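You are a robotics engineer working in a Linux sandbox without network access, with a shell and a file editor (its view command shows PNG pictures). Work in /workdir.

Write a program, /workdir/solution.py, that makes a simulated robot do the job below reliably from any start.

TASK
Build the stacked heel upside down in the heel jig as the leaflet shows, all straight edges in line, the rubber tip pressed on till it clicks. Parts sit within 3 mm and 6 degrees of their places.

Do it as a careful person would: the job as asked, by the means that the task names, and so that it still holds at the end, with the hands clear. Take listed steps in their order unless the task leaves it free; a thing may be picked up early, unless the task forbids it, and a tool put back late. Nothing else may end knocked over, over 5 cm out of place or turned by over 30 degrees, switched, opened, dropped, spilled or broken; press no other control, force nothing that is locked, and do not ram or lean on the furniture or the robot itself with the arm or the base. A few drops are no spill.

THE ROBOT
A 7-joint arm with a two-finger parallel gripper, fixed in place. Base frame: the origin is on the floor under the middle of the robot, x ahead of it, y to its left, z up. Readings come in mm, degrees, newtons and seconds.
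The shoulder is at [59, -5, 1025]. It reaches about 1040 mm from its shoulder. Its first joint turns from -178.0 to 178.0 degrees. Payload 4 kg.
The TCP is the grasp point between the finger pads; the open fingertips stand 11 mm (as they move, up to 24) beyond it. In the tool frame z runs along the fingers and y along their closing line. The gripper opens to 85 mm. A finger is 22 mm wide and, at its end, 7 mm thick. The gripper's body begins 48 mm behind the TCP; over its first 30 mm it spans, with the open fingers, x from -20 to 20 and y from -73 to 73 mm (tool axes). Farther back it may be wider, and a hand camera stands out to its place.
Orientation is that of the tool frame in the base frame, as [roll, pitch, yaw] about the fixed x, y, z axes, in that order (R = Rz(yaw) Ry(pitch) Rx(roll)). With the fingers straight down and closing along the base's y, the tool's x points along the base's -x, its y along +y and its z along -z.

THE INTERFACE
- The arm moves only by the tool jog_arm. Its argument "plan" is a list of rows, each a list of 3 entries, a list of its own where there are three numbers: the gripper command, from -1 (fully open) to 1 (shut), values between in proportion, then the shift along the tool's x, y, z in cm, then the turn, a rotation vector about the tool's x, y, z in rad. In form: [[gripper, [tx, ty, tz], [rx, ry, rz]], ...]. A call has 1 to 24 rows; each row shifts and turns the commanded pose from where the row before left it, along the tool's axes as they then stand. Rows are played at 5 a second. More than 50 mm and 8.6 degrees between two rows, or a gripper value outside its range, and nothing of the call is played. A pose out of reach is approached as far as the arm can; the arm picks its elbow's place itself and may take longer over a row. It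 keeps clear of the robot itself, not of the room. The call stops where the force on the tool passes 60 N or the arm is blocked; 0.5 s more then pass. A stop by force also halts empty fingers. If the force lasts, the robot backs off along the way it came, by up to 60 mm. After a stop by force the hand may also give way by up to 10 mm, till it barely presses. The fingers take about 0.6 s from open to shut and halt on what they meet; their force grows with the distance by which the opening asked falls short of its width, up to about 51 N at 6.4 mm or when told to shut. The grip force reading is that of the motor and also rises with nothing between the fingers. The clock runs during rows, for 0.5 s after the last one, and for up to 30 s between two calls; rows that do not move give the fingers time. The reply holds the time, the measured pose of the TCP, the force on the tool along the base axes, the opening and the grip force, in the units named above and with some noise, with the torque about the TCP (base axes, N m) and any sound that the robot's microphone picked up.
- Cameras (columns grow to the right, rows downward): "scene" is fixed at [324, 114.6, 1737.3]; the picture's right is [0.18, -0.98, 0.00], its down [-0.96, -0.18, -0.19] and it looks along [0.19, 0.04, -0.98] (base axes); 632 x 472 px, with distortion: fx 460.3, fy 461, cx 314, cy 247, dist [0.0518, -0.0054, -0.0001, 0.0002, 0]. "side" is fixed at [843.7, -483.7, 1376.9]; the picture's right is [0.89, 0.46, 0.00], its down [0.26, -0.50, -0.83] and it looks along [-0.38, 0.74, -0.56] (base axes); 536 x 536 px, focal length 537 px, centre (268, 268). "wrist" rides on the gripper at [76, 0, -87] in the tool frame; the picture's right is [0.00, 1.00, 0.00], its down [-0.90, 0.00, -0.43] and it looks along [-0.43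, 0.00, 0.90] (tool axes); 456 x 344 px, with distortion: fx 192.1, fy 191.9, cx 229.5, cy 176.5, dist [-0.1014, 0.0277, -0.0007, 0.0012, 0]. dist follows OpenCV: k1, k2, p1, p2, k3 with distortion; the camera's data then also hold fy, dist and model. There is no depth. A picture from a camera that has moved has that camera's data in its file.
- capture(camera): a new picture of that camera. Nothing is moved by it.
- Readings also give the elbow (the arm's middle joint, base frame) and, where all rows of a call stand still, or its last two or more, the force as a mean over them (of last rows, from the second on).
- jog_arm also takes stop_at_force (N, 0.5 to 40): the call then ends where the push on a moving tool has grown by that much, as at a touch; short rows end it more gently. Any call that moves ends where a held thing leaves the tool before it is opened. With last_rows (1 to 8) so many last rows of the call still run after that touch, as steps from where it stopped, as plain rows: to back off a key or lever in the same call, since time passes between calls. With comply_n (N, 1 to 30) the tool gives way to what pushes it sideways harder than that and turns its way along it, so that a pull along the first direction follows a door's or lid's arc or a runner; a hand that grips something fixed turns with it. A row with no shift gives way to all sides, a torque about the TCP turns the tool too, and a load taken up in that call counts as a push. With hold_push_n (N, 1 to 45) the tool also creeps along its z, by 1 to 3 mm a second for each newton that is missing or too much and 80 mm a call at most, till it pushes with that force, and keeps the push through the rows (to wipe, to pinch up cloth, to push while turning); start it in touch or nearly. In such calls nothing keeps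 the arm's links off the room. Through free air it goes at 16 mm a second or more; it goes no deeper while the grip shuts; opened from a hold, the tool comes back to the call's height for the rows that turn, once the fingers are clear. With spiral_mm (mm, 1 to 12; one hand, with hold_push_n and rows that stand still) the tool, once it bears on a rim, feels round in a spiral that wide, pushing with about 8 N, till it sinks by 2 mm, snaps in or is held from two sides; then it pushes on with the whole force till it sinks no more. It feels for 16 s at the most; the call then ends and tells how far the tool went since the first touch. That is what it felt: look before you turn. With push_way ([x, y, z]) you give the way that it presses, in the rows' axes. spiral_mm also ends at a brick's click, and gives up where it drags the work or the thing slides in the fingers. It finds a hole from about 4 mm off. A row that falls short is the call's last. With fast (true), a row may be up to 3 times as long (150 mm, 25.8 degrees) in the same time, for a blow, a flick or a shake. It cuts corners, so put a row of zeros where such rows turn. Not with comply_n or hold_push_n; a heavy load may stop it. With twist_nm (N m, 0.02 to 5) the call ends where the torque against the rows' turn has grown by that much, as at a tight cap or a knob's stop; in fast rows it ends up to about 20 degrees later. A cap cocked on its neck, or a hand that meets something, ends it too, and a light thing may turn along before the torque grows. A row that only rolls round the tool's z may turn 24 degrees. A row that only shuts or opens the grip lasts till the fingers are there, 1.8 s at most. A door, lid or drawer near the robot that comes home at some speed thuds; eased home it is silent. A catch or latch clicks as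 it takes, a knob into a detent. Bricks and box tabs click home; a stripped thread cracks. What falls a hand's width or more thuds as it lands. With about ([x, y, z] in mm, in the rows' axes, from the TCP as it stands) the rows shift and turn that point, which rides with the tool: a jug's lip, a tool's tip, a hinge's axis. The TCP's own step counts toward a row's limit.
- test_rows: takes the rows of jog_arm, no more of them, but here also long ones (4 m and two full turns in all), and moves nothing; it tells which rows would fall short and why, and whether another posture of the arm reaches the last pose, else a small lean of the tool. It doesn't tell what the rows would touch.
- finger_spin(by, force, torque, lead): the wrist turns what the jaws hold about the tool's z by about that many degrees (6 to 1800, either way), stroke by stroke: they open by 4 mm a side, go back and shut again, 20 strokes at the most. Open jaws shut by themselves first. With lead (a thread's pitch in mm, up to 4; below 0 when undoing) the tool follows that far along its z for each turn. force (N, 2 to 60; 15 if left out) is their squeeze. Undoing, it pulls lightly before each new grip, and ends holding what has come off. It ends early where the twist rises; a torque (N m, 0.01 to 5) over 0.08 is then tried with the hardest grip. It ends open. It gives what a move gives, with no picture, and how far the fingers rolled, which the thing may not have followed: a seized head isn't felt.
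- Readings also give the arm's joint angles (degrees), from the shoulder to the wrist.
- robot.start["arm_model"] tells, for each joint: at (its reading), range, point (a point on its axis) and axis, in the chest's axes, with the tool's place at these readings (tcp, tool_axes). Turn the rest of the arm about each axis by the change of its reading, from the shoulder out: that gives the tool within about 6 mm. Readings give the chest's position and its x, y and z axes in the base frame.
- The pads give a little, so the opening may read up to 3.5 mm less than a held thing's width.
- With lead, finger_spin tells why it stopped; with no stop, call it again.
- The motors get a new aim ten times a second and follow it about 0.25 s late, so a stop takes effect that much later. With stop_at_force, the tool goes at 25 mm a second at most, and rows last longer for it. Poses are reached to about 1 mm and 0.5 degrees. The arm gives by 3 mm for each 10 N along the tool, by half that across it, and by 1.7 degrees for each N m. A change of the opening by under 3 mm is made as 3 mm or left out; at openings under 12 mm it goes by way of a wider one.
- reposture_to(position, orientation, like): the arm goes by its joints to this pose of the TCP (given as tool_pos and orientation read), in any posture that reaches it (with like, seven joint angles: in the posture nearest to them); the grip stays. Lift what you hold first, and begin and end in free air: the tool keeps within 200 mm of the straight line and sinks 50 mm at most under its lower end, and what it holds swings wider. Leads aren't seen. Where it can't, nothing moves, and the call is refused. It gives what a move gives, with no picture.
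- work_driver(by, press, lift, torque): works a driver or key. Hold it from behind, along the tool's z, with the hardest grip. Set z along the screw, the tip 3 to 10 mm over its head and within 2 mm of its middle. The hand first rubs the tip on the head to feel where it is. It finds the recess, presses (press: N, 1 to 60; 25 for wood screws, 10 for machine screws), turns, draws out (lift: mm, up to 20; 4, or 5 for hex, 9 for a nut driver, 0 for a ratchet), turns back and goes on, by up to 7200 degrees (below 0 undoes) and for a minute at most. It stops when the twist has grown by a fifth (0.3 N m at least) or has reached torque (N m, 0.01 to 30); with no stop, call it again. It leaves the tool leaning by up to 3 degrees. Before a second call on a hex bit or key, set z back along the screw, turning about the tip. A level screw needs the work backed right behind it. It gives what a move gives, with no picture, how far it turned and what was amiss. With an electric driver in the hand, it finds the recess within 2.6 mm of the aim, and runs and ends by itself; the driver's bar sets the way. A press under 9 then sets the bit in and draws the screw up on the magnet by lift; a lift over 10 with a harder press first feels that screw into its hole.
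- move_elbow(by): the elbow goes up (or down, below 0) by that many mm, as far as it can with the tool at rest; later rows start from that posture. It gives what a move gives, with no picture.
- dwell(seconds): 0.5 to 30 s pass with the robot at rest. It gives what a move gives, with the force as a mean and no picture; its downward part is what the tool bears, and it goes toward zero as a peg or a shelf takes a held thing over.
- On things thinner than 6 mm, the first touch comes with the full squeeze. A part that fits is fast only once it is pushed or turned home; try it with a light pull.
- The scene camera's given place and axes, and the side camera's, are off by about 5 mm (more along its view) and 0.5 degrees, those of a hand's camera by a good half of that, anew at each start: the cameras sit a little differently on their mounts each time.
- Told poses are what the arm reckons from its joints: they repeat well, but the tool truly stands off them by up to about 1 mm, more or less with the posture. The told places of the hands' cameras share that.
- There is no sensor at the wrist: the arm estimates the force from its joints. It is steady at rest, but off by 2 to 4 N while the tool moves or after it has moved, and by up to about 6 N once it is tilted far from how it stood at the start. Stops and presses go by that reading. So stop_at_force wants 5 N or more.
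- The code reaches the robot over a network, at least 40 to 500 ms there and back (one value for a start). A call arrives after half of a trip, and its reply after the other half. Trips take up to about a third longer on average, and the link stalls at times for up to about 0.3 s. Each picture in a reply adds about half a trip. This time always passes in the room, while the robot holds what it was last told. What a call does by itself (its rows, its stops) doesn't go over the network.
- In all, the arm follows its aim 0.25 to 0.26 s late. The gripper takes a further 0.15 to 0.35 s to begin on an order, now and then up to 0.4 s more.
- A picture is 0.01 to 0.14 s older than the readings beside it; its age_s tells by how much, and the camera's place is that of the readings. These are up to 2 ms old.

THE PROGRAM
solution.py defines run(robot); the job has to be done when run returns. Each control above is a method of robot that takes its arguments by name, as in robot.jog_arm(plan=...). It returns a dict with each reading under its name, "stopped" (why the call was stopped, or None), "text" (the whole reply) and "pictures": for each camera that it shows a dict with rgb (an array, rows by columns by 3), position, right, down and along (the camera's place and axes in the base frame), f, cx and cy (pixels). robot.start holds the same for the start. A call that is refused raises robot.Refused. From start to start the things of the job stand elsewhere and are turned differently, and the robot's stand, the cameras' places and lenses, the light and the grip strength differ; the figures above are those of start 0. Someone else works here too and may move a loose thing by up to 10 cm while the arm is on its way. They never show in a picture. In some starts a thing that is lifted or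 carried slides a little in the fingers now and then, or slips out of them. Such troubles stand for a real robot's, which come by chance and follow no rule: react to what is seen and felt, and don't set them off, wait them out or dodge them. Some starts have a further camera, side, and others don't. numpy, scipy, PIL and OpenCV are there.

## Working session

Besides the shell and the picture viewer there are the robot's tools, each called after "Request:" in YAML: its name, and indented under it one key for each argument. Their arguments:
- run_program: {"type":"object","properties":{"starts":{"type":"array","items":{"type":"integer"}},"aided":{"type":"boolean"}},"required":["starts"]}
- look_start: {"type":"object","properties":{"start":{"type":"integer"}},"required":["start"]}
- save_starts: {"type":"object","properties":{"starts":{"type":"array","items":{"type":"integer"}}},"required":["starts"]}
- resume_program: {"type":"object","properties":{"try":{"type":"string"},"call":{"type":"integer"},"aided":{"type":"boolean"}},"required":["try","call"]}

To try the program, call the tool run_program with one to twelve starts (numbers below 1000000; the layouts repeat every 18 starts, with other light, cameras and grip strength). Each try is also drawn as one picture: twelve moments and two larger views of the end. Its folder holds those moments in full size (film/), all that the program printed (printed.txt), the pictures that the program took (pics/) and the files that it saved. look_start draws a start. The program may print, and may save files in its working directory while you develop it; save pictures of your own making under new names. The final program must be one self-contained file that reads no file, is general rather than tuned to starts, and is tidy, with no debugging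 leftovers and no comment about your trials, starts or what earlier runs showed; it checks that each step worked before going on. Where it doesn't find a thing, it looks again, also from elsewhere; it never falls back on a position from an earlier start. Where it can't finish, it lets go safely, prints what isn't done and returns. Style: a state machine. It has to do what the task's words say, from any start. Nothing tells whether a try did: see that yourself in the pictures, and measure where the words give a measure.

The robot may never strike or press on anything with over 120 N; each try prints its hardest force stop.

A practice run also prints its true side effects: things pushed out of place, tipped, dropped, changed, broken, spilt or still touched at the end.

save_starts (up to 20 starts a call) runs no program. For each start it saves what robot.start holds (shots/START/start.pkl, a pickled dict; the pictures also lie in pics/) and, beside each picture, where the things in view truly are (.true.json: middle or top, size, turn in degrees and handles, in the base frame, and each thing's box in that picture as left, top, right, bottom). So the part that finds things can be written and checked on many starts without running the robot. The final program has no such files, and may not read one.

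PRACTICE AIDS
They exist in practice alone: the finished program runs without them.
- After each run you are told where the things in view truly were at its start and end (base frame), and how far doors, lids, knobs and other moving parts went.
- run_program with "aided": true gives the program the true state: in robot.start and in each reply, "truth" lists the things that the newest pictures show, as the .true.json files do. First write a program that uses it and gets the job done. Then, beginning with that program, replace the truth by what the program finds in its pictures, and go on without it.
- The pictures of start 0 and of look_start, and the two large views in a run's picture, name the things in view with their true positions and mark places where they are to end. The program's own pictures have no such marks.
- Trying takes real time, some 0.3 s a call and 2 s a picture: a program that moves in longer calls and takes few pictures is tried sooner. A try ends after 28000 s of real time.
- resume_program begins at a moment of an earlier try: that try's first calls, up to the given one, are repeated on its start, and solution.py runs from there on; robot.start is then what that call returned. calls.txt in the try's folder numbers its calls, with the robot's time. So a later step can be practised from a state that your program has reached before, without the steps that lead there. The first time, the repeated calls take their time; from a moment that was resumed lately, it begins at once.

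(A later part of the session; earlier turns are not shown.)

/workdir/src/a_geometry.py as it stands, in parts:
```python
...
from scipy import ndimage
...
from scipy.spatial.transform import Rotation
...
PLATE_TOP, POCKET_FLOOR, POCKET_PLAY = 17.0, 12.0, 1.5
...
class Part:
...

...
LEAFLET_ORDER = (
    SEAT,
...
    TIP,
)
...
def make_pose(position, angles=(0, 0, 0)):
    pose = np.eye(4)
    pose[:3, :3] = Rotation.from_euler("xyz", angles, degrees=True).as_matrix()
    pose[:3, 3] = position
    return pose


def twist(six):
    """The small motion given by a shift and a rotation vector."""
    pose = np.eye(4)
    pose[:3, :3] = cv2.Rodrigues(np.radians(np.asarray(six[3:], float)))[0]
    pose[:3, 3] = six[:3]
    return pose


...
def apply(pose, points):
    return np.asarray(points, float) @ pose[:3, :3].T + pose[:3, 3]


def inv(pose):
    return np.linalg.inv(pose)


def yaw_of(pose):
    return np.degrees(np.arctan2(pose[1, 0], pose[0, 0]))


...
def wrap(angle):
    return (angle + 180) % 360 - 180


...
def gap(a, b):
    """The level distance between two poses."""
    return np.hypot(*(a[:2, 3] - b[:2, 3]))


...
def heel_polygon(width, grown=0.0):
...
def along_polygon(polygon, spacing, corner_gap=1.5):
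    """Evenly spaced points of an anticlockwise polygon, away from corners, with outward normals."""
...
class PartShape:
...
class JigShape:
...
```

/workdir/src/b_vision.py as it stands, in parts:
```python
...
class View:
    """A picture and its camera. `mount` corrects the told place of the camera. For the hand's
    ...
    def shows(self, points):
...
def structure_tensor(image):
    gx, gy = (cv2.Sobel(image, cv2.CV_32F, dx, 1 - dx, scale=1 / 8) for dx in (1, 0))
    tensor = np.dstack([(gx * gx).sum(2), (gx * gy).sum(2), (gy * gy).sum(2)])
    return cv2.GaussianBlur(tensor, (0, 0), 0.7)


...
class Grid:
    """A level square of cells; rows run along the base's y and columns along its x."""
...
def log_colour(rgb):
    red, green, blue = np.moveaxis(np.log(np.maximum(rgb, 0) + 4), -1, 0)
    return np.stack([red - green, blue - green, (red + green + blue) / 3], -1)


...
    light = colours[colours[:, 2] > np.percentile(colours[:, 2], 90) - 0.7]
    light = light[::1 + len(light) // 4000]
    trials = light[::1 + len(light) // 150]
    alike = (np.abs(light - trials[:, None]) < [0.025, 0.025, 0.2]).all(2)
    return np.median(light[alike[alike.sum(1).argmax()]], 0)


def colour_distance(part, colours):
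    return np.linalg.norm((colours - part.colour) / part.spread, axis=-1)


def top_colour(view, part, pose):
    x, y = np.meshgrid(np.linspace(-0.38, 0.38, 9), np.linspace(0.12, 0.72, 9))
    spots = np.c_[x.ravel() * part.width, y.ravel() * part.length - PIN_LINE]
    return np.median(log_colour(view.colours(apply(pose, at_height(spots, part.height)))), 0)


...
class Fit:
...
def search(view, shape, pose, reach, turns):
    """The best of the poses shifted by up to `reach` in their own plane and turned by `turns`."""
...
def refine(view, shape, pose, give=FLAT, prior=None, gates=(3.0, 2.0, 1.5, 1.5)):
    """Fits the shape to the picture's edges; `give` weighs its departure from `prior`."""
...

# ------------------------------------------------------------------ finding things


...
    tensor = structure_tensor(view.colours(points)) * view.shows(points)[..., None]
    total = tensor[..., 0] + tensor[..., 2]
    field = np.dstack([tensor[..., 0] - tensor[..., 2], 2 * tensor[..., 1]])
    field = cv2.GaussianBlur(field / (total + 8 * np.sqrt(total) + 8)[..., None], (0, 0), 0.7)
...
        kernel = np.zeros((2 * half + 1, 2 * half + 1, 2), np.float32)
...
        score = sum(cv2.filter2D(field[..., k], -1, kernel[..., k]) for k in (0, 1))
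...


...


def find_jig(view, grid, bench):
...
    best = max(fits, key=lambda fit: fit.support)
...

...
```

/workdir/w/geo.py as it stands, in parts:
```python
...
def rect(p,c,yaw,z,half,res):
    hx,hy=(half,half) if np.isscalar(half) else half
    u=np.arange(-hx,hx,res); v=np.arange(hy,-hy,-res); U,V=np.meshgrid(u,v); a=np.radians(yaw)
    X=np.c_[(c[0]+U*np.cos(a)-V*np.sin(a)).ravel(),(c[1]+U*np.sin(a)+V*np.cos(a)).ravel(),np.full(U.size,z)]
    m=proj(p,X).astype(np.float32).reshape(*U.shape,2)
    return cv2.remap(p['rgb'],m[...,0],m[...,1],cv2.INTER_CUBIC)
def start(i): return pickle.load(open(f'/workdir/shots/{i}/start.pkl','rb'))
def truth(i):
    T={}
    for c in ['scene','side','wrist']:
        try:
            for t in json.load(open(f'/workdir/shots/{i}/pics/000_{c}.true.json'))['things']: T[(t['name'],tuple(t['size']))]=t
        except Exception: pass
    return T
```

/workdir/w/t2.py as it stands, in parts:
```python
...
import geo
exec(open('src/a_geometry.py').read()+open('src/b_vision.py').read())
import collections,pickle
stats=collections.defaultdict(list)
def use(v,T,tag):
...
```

```bash
cd /workdir; python - <<'E'
import re
a=open('src/a_geometry.py').read()
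old=a[a.index('SEAT = Part('):a.index('    TIP,\n)')]
new='''SEAT = Part("heel seat", 58, 14, (0.26, -0.30, -0.25), (0.08, 0.10, 0.22))
TIP = Part("rubber tip", 46, 10, (0.03, -0.01, -1.25), (0.08, 0.08, 0.40))
LEAFLET_ORDER = (
    SEAT,
    Part("brown lift", 56, 8, (0.29, -0.15, -0.58), (0.08, 0.07, 0.20)),
    Part("cream lift", 54, 8, (0.04, -0.07, 0.12), (0.06, 0.07, 0.18)),
    Part("red lift", 52, 8, (0.80, 0.01, -0.53), (0.18, 0.08, 0.22)),
    Part("tan lift", 50, 8, (0.19, -0.26, -0.07), (0.08, 0.08, 0.16)),
    Part("blue lift", 48, 8, (-0.17, 0.35, -0.46), (0.08, 0.12, 0.22)),
'''
a=a.replace(old,new).replace('from scipy.optimize import least_squares','from scipy.optimize import least_squares, linear_sum_assignment')
open('src/a_geometry.py','w').write(a)
b=open('src/b_vision.py').read()
b=b[:b.index('# ------------------------------------------------------------------ finding things')]
b+='''# ------------------------------------------------------------------ finding things


def outline_scores(view, grid, z, outlines, turn_step):
    """For each cell, how well one of the outlines fits there at the height z, and at which yaw."""
    points = grid.points(z)
    tensor = structure_tensor(view.colours(points)) * view.shows(points)[..., None]
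    total = tensor[..., 0] + tensor[..., 2]
    field = np.dstack([tensor[..., 0] - tensor[..., 2], 2 * tensor[..., 1]])
    field = cv2.GaussianBlur(field / (total + 8 * np.sqrt(total) + 8)[..., None], (0, 0), 0.7)
    scores, yaws = np.full(total.shape, -np.inf), np.zeros(total.shape)
    for (rim, normals), yaw in itertools.product(outlines, range(0, 360, turn_step)):
        turn = make_pose((0, 0, 0), (0, 0, yaw))[:2, :2].T
        half = int(np.linalg.norm(rim, axis=1).max() / grid.cell) + 1
        column, row = np.round(rim @ turn / grid.cell).astype(int).T + half
        nx, ny = (normals @ turn).T
        kernel = np.zeros((2 * half + 1, 2 * half + 1, 2), np.float32)
        np.add.at(kernel, (row, column), np.c_[nx * nx - ny * ny, 2 * nx * ny] / len(rim))
        score = sum(cv2.filter2D(field[..., k], -1, kernel[..., k]) for k in (0, 1))
        yaws[score > scores] = yaw
        scores = np.maximum(scores, score)
    return scores, yaws


def peaks_of(scores, spacing, count):
    cells = np.argwhere((scores == ndimage.maximum_filter(scores, spacing)) & (scores > 0.1))
    return sorted(map(tuple, cells), key=lambda cell: -scores[cell])[:count]


def find_jig(view, grid, bench):
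    """Looks for the jig anywhere on the grid."""
    shape = JigShape()
    outline = [np.r_[pocket, plate] for pocket, plate in zip(shape.pocket, shape.plate)]
    scores, yaws = outline_scores(view, grid, bench + PLATE_TOP, [outline], 5)
    fits = [Fit(None, 0.0)]
    for cell in peaks_of(scores, 5, 8):
        pose = make_pose([*grid.xy[cell], bench], (0, 0, yaws[cell]))
        fits.append(refine(view, shape, search(view, shape, pose, 5, (-4, 0, 4))))
    best = max(fits, key=lambda fit: fit.support)
    return best.pose if best.support > 0.6 else None


def likeness(view, part, fit, white):
    """Above 0 where both the outline and the colour are those of the part."""
    off_colour = colour_distance(part, top_colour(view, part, fit.pose) - white)
    return fit.support - 0.5 - 0.02 * off_colour ** 2


def find_parts(view, parts, grid, allowed, level):
    """The poses of those parts that are seen lying flat at the height `level`."""
    points, white = grid.points(level + 8), bench_colour(view, grid, level)
    outlines = [along_polygon(heel_polygon(part.width) - part.middle[:2], 2.0)
                for part in LEAFLET_ORDER[::2]]
    scores, yaws = outline_scores(view, grid, level + 8, outlines, 10)
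    cells = peaks_of(scores * allowed, int(60 / grid.cell), 3 * len(parts) + 3)
    merits, poses = np.zeros((len(parts), len(cells))), {}
    for (i, part), (j, cell) in itertools.product(enumerate(parts), enumerate(cells)):
        middle = make_pose([*points[cell][:2], level], (0, 0, yaws[cell]))
        pose, shape = middle @ make_pose(-part.middle), PartShape(part)
        if colour_distance(part, top_colour(view, part, pose) - white) < 5:
            fit = refine(view, shape, search(view, shape, pose, 5, range(0, 360, 6)))
            merits[i, j], poses[i, j] = max(0, likeness(view, part, fit, white)), fit.pose
    pairs = zip(*linear_sum_assignment(merits, maximize=True))
    return {parts[i]: poses[i, j] for i, j in pairs if merits[i, j] > 0}
'''
b=b.replace('''def bench_colour(colours):
    """The commonest light colour among these log colours."""
''','''def bench_colour(view, grid, level):
    """The commonest light colour on the grid."""
    points = grid.points(level)
    colours = log_colour(view.colours(points))[view.shows(points)]
''')
open('src/b_vision.py','w').write(b)
E
cat > w/t1.py <<'E'
import sys,time; sys.path.insert(0,'w')
import geo
exec(open('src/a_geometry.py').read()+open('src/b_vision.py').read())
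cv2.setNumThreads(1)
for i in range(int(sys.argv[1]),int(sys.argv[2])):
    s=geo.start(i); T={t['size'][0]:t for t in geo.truth(i).values() if 'heel' in t['name']}
    v=View(s['pictures']['scene']); t0=time.time()
    j=find_jig(v,Grid((450,0),750,3),740); t1=time.time()
    if j is None: print(i,'NO JIG'); continue
    g=Grid(j[:3,3],420,2.5); line=[]
    rel=apply(inv(j),g.points(740)); allowed=((abs(rel[...,0])>60)|(abs(rel[...,1])>55))&(rel[...,1]<170)
    F=find_parts(v,LEAFLET_ORDER,g,allowed,740); white=bench_colour(v,g,740)
    for p in LEAFLET_ORDER:
        t=T[p.width]; tp=make_pose([*t['centre'][:2],740],(0,0,t['yaw']))@twist([*-p.middle,0,0,0])
        d=F.get(p)
        ok=d is not None and gap(d,tp)<25 and abs(wrap(yaw_of(d)-t['yaw']))<8
        f=refine(v,PartShape(p),search(v,PartShape(p),tp,20,(0,)))
        line.append(f"{p.name[:3]} {likeness(v,p,f,white):.2f}"+('' if ok else ' MISS' if d is None else f' WRONG({gap(d,tp):.0f},{wrap(yaw_of(d)-t["yaw"]):.0f},{likeness(v,p,refine(v,PartShape(p),d),white):.2f})'))
    print(i,f'{t1-t0:.1f}s {time.time()-t1:.1f}s',' | '.join(line),flush=True)
E
export OMP_NUM_THREADS=1 OPENBLAS_NUM_THREADS=1; (python w/t1.py 0 29 > w/o1 2>&1 & python w/t1.py 29 58 > w/o2 2>&1; wait); cat w/o1 w/o2 | grep -E "MISS|WRONG|JIG|Error|line"; head -3 w/o1
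```

```text
2 2.0s 5.4s hee -0.03 MISS | bro 0.39 | cre 0.45 | red 0.42 | tan 0.29 | blu 0.42 | rub 0.46
8 1.8s 5.7s hee 0.42 | bro 0.42 | cre 0.39 | red 0.42 | tan 0.35 | blu 0.40 | rub -0.21 WRONG(343,-179,0.20)
12 1.8s 4.6s hee 0.35 | bro 0.40 | cre 0.33 | red 0.36 | tan 0.37 | blu 0.42 MISS | rub 0.46
18 1.7s 5.1s hee -0.18 MISS | bro 0.43 | cre 0.26 | red 0.41 | tan 0.36 | blu 0.42 | rub 0.46
29 2.8s 6.1s hee 0.28 | bro 0.43 | cre 0.01 MISS | red 0.47 | tan 0.45 | blu 0.42 | rub 0.46
30 2.0s 6.2s hee 0.23 | bro 0.31 | cre 0.33 | red 0.34 | tan 0.31 | blu 0.40 WRONG(30,178,0.05) | rub 0.46
32 2.0s 5.5s hee -0.30 MISS | bro 0.35 | cre 0.33 | red 0.44 | tan 0.37 | blu 0.43 | rub 0.46
33 1.9s 6.3s hee 0.33 | bro 0.42 | cre 0.38 | red -0.39 MISS | tan 0.45 | blu 0.43 | rub 0.08 WRONG(423,-106,0.07)
44 1.7s 4.8s hee 0.27 WRONG(216,-157,0.30) | bro 0.34 WRONG(221,157,0.29) | cre 0.36 | red 0.41 | tan 0.24 | blu 0.39 | rub 0.46
48 1.7s 4.4s hee 0.41 | bro 0.40 | cre 0.42 | red 0.36 | tan 0.32 | blu 0.43 MISS | rub 0.46
49 1.8s 5.2s hee 0.36 WRONG(257,-18,0.31) | bro 0.17 WRONG(258,17,0.28) | cre 0.31 | red 0.34 | tan 0.43 | blu 0.20 | rub 0.45
0 2.1s 6.3s hee 0.37 | bro 0.40 | cre 0.46 | red 0.42 | tan 0.37 | blu 0.44 | rub 0.46
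1 2.2s 5.9s hee 0.36 | bro 0.41 | cre 0.35 | red 0.39 | tan 0.42 | blu 0.44 | rub 0.45
2 2.0s 5.4s hee -0.03 MISS | bro 0.39 | cre 0.45 | red 0.42 | tan 0.29 | blu 0.42 | rub 0.46
```

```bash
cd /workdir; cat > w/t3.py <<'E'
import sys,time; sys.path.insert(0,'w')
import geo
exec(open('src/a_geometry.py').read()+open('src/b_vision.py').read())
rows=[]
for i in map(int,sys.argv[1:]):
    s=geo.start(i); T={t['size'][0]:t for t in geo.truth(i).values() if 'heel' in t['name']}
    v=View(s['pictures']['scene']); white=bench_colour(v,Grid(T[52]['centre'],400,3),740); ims=[]
    for p in LEAFLET_ORDER:
        t=T[p.width]; tp=make_pose([*t['centre'][:2],740],(0,0,t['yaw']))@twist([*-p.middle,0,0,0])
        f=refine(v,PartShape(p),search(v,PartShape(p),tp,20,(0,)))
        print(i,p.name,round(f.support,2),(top_colour(v,p,f.pose)-white).round(2))
        ims.append(geo.rect(s['pictures']['scene'],t['centre'],0,748,60,.5))
    rows.append(np.hstack(ims))
cv2.imwrite('w/a.png',np.vstack(rows)[...,::-1])
E
python w/t3.py 44 49 29 12 | grep -E "seat|brown|cream"
```

```text
44 heel seat 0.8 [ 0.2  -0.21 -0.12]
44 brown lift 0.92 [ 0.18 -0.08 -0.36]
44 cream lift 0.93 [-0.03  0.03  0.16]
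49 heel seat 0.88 [ 0.21 -0.23 -0.17]
49 brown lift 0.72 [ 0.2  -0.09 -0.44]
49 cream lift 0.83 [-0.01 -0.02  0.17]
29 heel seat 0.8 [ 0.23 -0.23 -0.05]
29 brown lift 0.96 [ 0.28 -0.14 -0.76]
29 cream lift 0.53 [ 0.04 -0.02  0.3 ]
12 heel seat 0.85 [ 0.25 -0.3  -0.24]
12 brown lift 0.9 [ 0.28 -0.13 -0.58]
12 cream lift 0.85 [ 0.01 -0.05  0.22]
```

View /workdir/w/a.png

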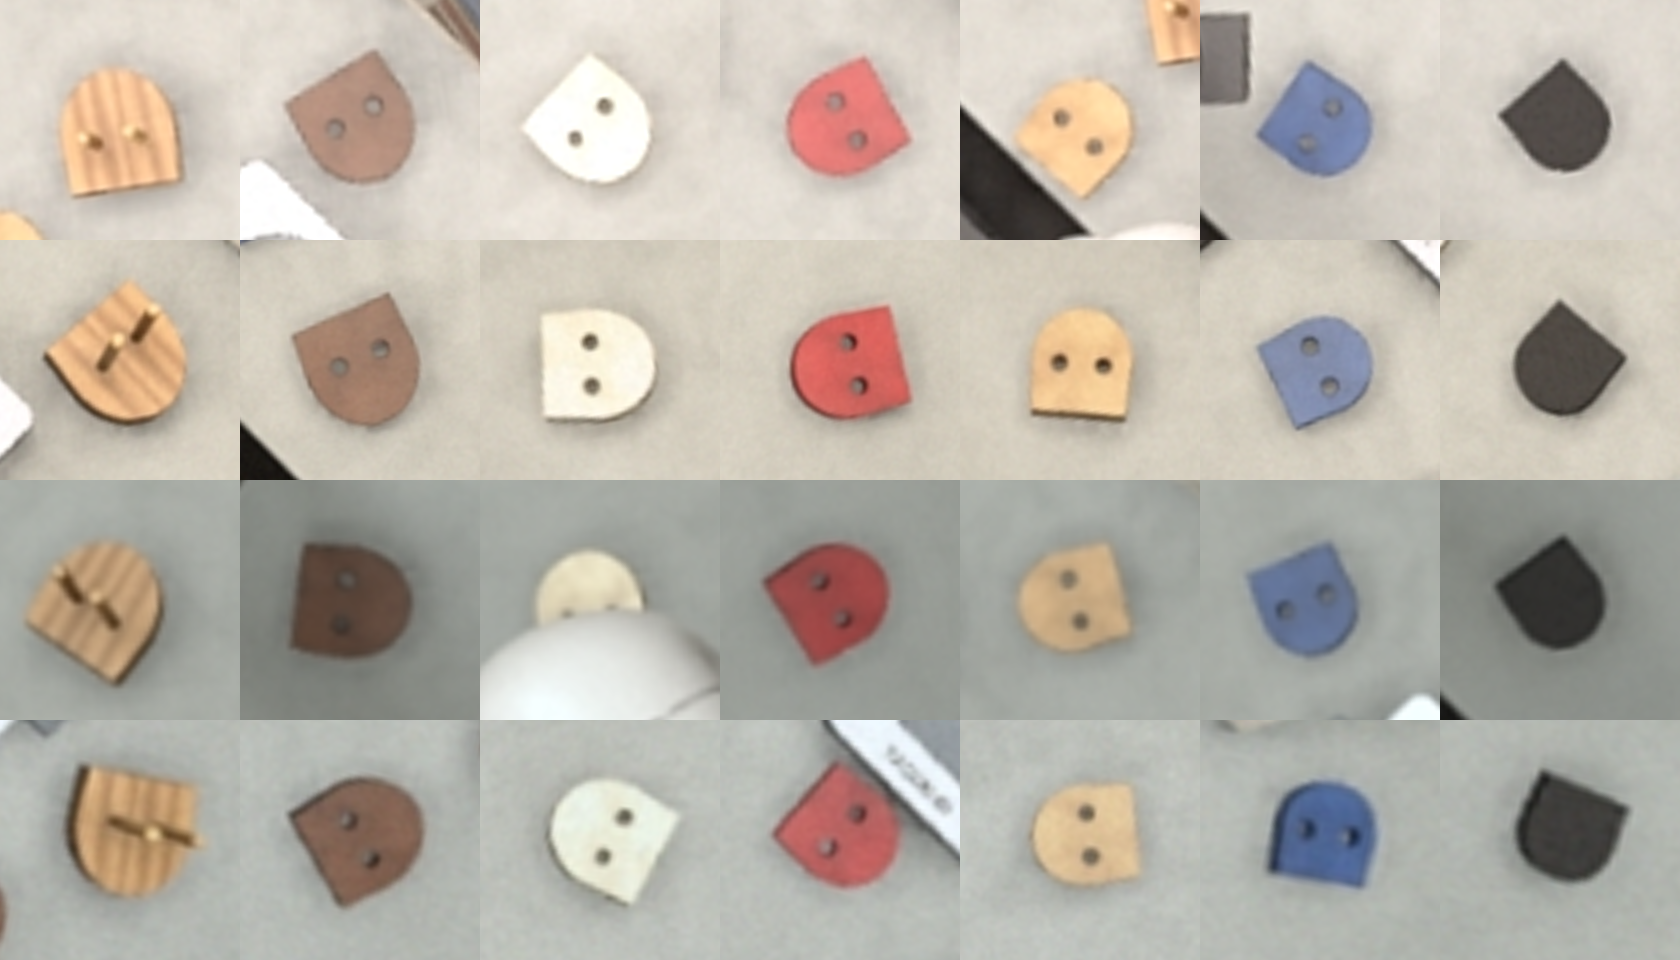

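```bash
cd /workdir; cat w/t2.py; ls w/*.pkl
```

```text
import sys,time; sys.path.insert(0,'w')
import geo
exec(open('src/a_geometry.py').read()+open('src/b_vision.py').read())
import collections,pickle
stats=collections.defaultdict(list)
def use(v,T,tag):
    for p in LEAFLET_ORDER:
        t=T.get(p.width)
        if t is None or t['tilt']>3 or t['foot_top_z'][0]>741: continue
        tp=make_pose([*t['centre'][:2],740],(0,0,t['yaw']))@twist([*-p.middle,0,0,0])
        if not v.shows(apply(tp,at_height(heel_polygon(p.width),8))).all(): continue
        if tag=='wrist' and np.linalg.norm(v.eye-tp[:3,3])>350: continue
        g=Grid(tp[:3,3],120,3); P=g.points(740); white=bench_colour(log_colour(v.colours(P))[v.shows(P)])
        f=refine(v,PartShape(p),search(v,PartShape(p),tp,20 if tag=='side' else 6,(0,)))
        if f.support>.6: stats[tag,p.name].append(np.r_[top_colour(v,p,f.pose)-white,f.support])
for i in range(58):
    s=geo.start(i); T={t['size'][0]:t for t in geo.truth(i).values() if 'heel' in t['name']}
    if 'side' in s['pictures']: use(View(s['pictures']['side']),T,'side')
    use(View(s['pictures']['wrist'],None,make_pose(s['tool_pos'],s['orientation']),85),T,'wrist0')
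for run in ('003','005','006'):
    for r in pickle.load(open(f'runs/{run}_start0/log.pkl','rb')):
        if 'wrist' in r['pictures']:
            s=r['state']; use(View(r['pictures']['wrist'],None,make_pose(s['tool_pos'],s['orientation']),s['opening']),{t['size'][0]:t for t in r['truth'] if 'heel' in t['name']},'wrist')
for k in sorted(stats):
    c=np.array(stats[k]); print(k,len(c),c.mean(0).round(2),c.std(0).round(2),c.min(0).round(2),c.max(0).round(2))
print([i for i in range(58) if 'side' not in geo.start(i)['pictures']])
w/col0.pkl
w/col29.pkl
w/q0.pkl
```

```bash
cd /workdir; sed -i 's/g=Grid(tp\[:3,3\],120,3); P=g.points(740); white=.*/white=bench_colour(v,Grid(tp[:3,3],150,3),740)/; s/search(v,PartShape(p),tp,20 if tag==.side. else 6/search(v,PartShape(p),tp,20 if tag in ("side","scene") else 6/' w/t2.py
python - <<'E'
s=open('/workdir/w/t2.py').read()
s=s.replace("    if 'side' in s['pictures']: use(View(s['pictures']['side']),T,'side')\n","    use(View(s['pictures']['side']),T,'side'); use(View(s['pictures']['scene']),T,'scene')\n")
s=s[:s.index('for k in sorted(stats)')]+'''
pickle.dump(dict(stats),open('w/cols.pkl','wb'))
for p in LEAFLET_ORDER:
  allc=np.vstack([stats[t,p.name] for t in ('scene','side','wrist0','wrist') if stats[t,p.name]]); m=allc[:,:2].mean(0); u=m/np.linalg.norm(m); print(p.name,allc.mean(0).round(2))
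  for t in ('scene','side','wrist0','wrist'):
    c=np.array(stats[t,p.name])
    if len(c): d=np.c_[c[:,:2]@u,c[:,:2]@[-u[1],u[0]],c[:,2]]; print('   ',t,len(c),d.mean(0).round(2),d.std(0).round(3),d.min(0).round(2),d.max(0).round(2))
'''
open('/workdir/w/t2.py','w').write(s)
E
python w/t2.py
```

```text
heel seat [ 0.25 -0.29 -0.25  0.85]
    scene 55 [ 0.33  0.02 -0.18] [0.039 0.01  0.04 ] [ 0.26 -0.01 -0.29] [ 0.43  0.03 -0.11]
    side 58 [ 0.43 -0.01 -0.29] [0.039 0.012 0.038] [ 0.34 -0.04 -0.37] [ 0.49  0.01 -0.17]
    wrist0 38 [ 0.38 -0.   -0.23] [0.06  0.018 0.056] [ 0.25 -0.05 -0.32] [ 0.48  0.03 -0.12]
    wrist 11 [ 0.45 -0.   -0.52] [0.068 0.014 0.176] [ 0.31 -0.02 -0.74] [ 0.52  0.03 -0.16]
brown lift [ 0.3  -0.16 -0.61  0.9 ]
    scene 58 [ 0.28  0.01 -0.53] [0.049 0.011 0.084] [ 0.19 -0.02 -0.73] [ 0.41  0.03 -0.38]
    side 58 [ 0.36 -0.01 -0.65] [0.069 0.019 0.107] [ 0.03 -0.05 -0.77] [ 0.46  0.02 -0.06]
    wrist0 26 [ 0.37 -0.01 -0.66] [0.057 0.017 0.084] [ 0.23 -0.05 -0.79] [ 0.45  0.02 -0.44]
    wrist 22 [ 0.37 -0.   -0.66] [0.022 0.009 0.081] [ 0.33 -0.03 -0.92] [ 0.43  0.01 -0.59]
cream lift [ 0.03 -0.07  0.21  0.9 ]
    scene 57 [0.08 0.   0.21] [0.045 0.018 0.038] [-0.05 -0.05  0.11] [0.13 0.03 0.27]
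    side 57 [ 0.08 -0.    0.21] [0.056 0.026 0.043] [-0.07 -0.09  0.08] [0.14 0.03 0.27]
    wrist0 44 [ 0.06 -0.    0.19] [0.056 0.025 0.054] [-0.07 -0.07  0.01] [0.13 0.03 0.27]
    wrist 6 [0.15 0.03 0.15] [0.005 0.004 0.101] [ 0.14  0.02 -0.05] [0.15 0.03 0.25]
red lift [ 0.78  0.01 -0.54  0.92]
    scene 57 [ 0.67  0.   -0.45] [0.103 0.006 0.085] [ 0.51 -0.02 -0.62] [ 0.89  0.01 -0.3 ]
    side 58 [ 0.84 -0.   -0.58] [0.1   0.005 0.075] [ 0.58 -0.01 -0.7 ] [ 1.    0.01 -0.37]
    wrist0 26 [ 0.79 -0.   -0.55] [0.11  0.006 0.082] [ 0.57 -0.02 -0.66] [ 0.95  0.01 -0.39]
    wrist 19 [ 0.96 -0.   -0.73] [0.069 0.008 0.176] [ 0.78 -0.02 -1.12] [ 1.03  0.01 -0.57]
tan lift [ 0.19 -0.26 -0.06  0.89]
    scene 58 [ 0.29  0.01 -0.04] [0.028 0.017 0.034] [ 0.2  -0.09 -0.14] [0.34 0.03 0.02]
    side 57 [ 0.35 -0.01 -0.07] [0.031 0.018 0.028] [ 0.22 -0.09 -0.18] [ 0.39  0.01 -0.02]
    wrist0 42 [ 0.3  -0.01 -0.06] [0.047 0.032 0.04 ] [ 0.18 -0.12 -0.18] [0.38 0.02 0.02]
    wrist 15 [ 0.39 -0.   -0.13] [0.019 0.007 0.123] [ 0.34 -0.01 -0.57] [ 0.41  0.01 -0.06]
blue lift [-0.18  0.35 -0.48  0.9 ]
    scene 58 [ 0.34 -0.02 -0.4 ] [0.048 0.012 0.065] [ 0.25 -0.04 -0.58] [ 0.45  0.03 -0.31]
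    side 58 [ 0.44  0.01 -0.51] [0.047 0.018 0.048] [ 0.34 -0.02 -0.6 ] [ 0.52  0.04 -0.4 ]
    wrist0 36 [ 0.41  0.01 -0.49] [0.045 0.015 0.053] [ 0.32 -0.02 -0.6 ] [ 0.5   0.04 -0.38]
    wrist 31 [ 0.4  -0.   -0.55] [0.062 0.021 0.16 ] [ 0.29 -0.03 -0.77] [ 0.52  0.05 -0.25]
rubber tip [ 0.04 -0.01 -1.04  0.91]
    scene 56 [ 0.04 -0.   -1.02] [0.005 0.006 0.025] [ 0.03 -0.02 -1.09] [ 0.06  0.01 -0.95]
    side 57 [ 0.04 -0.   -1.02] [0.006 0.006 0.029] [ 0.03 -0.02 -1.08] [ 0.06  0.01 -0.96]
    wrist0 30 [ 0.04 -0.   -1.02] [0.005 0.006 0.026] [ 0.03 -0.02 -1.09] [ 0.06  0.01 -0.98]
    wrist 31 [ 0.04  0.   -1.11] [0.007 0.006 0.173] [ 0.04 -0.02 -1.84] [ 0.07  0.01 -1.  ]
```

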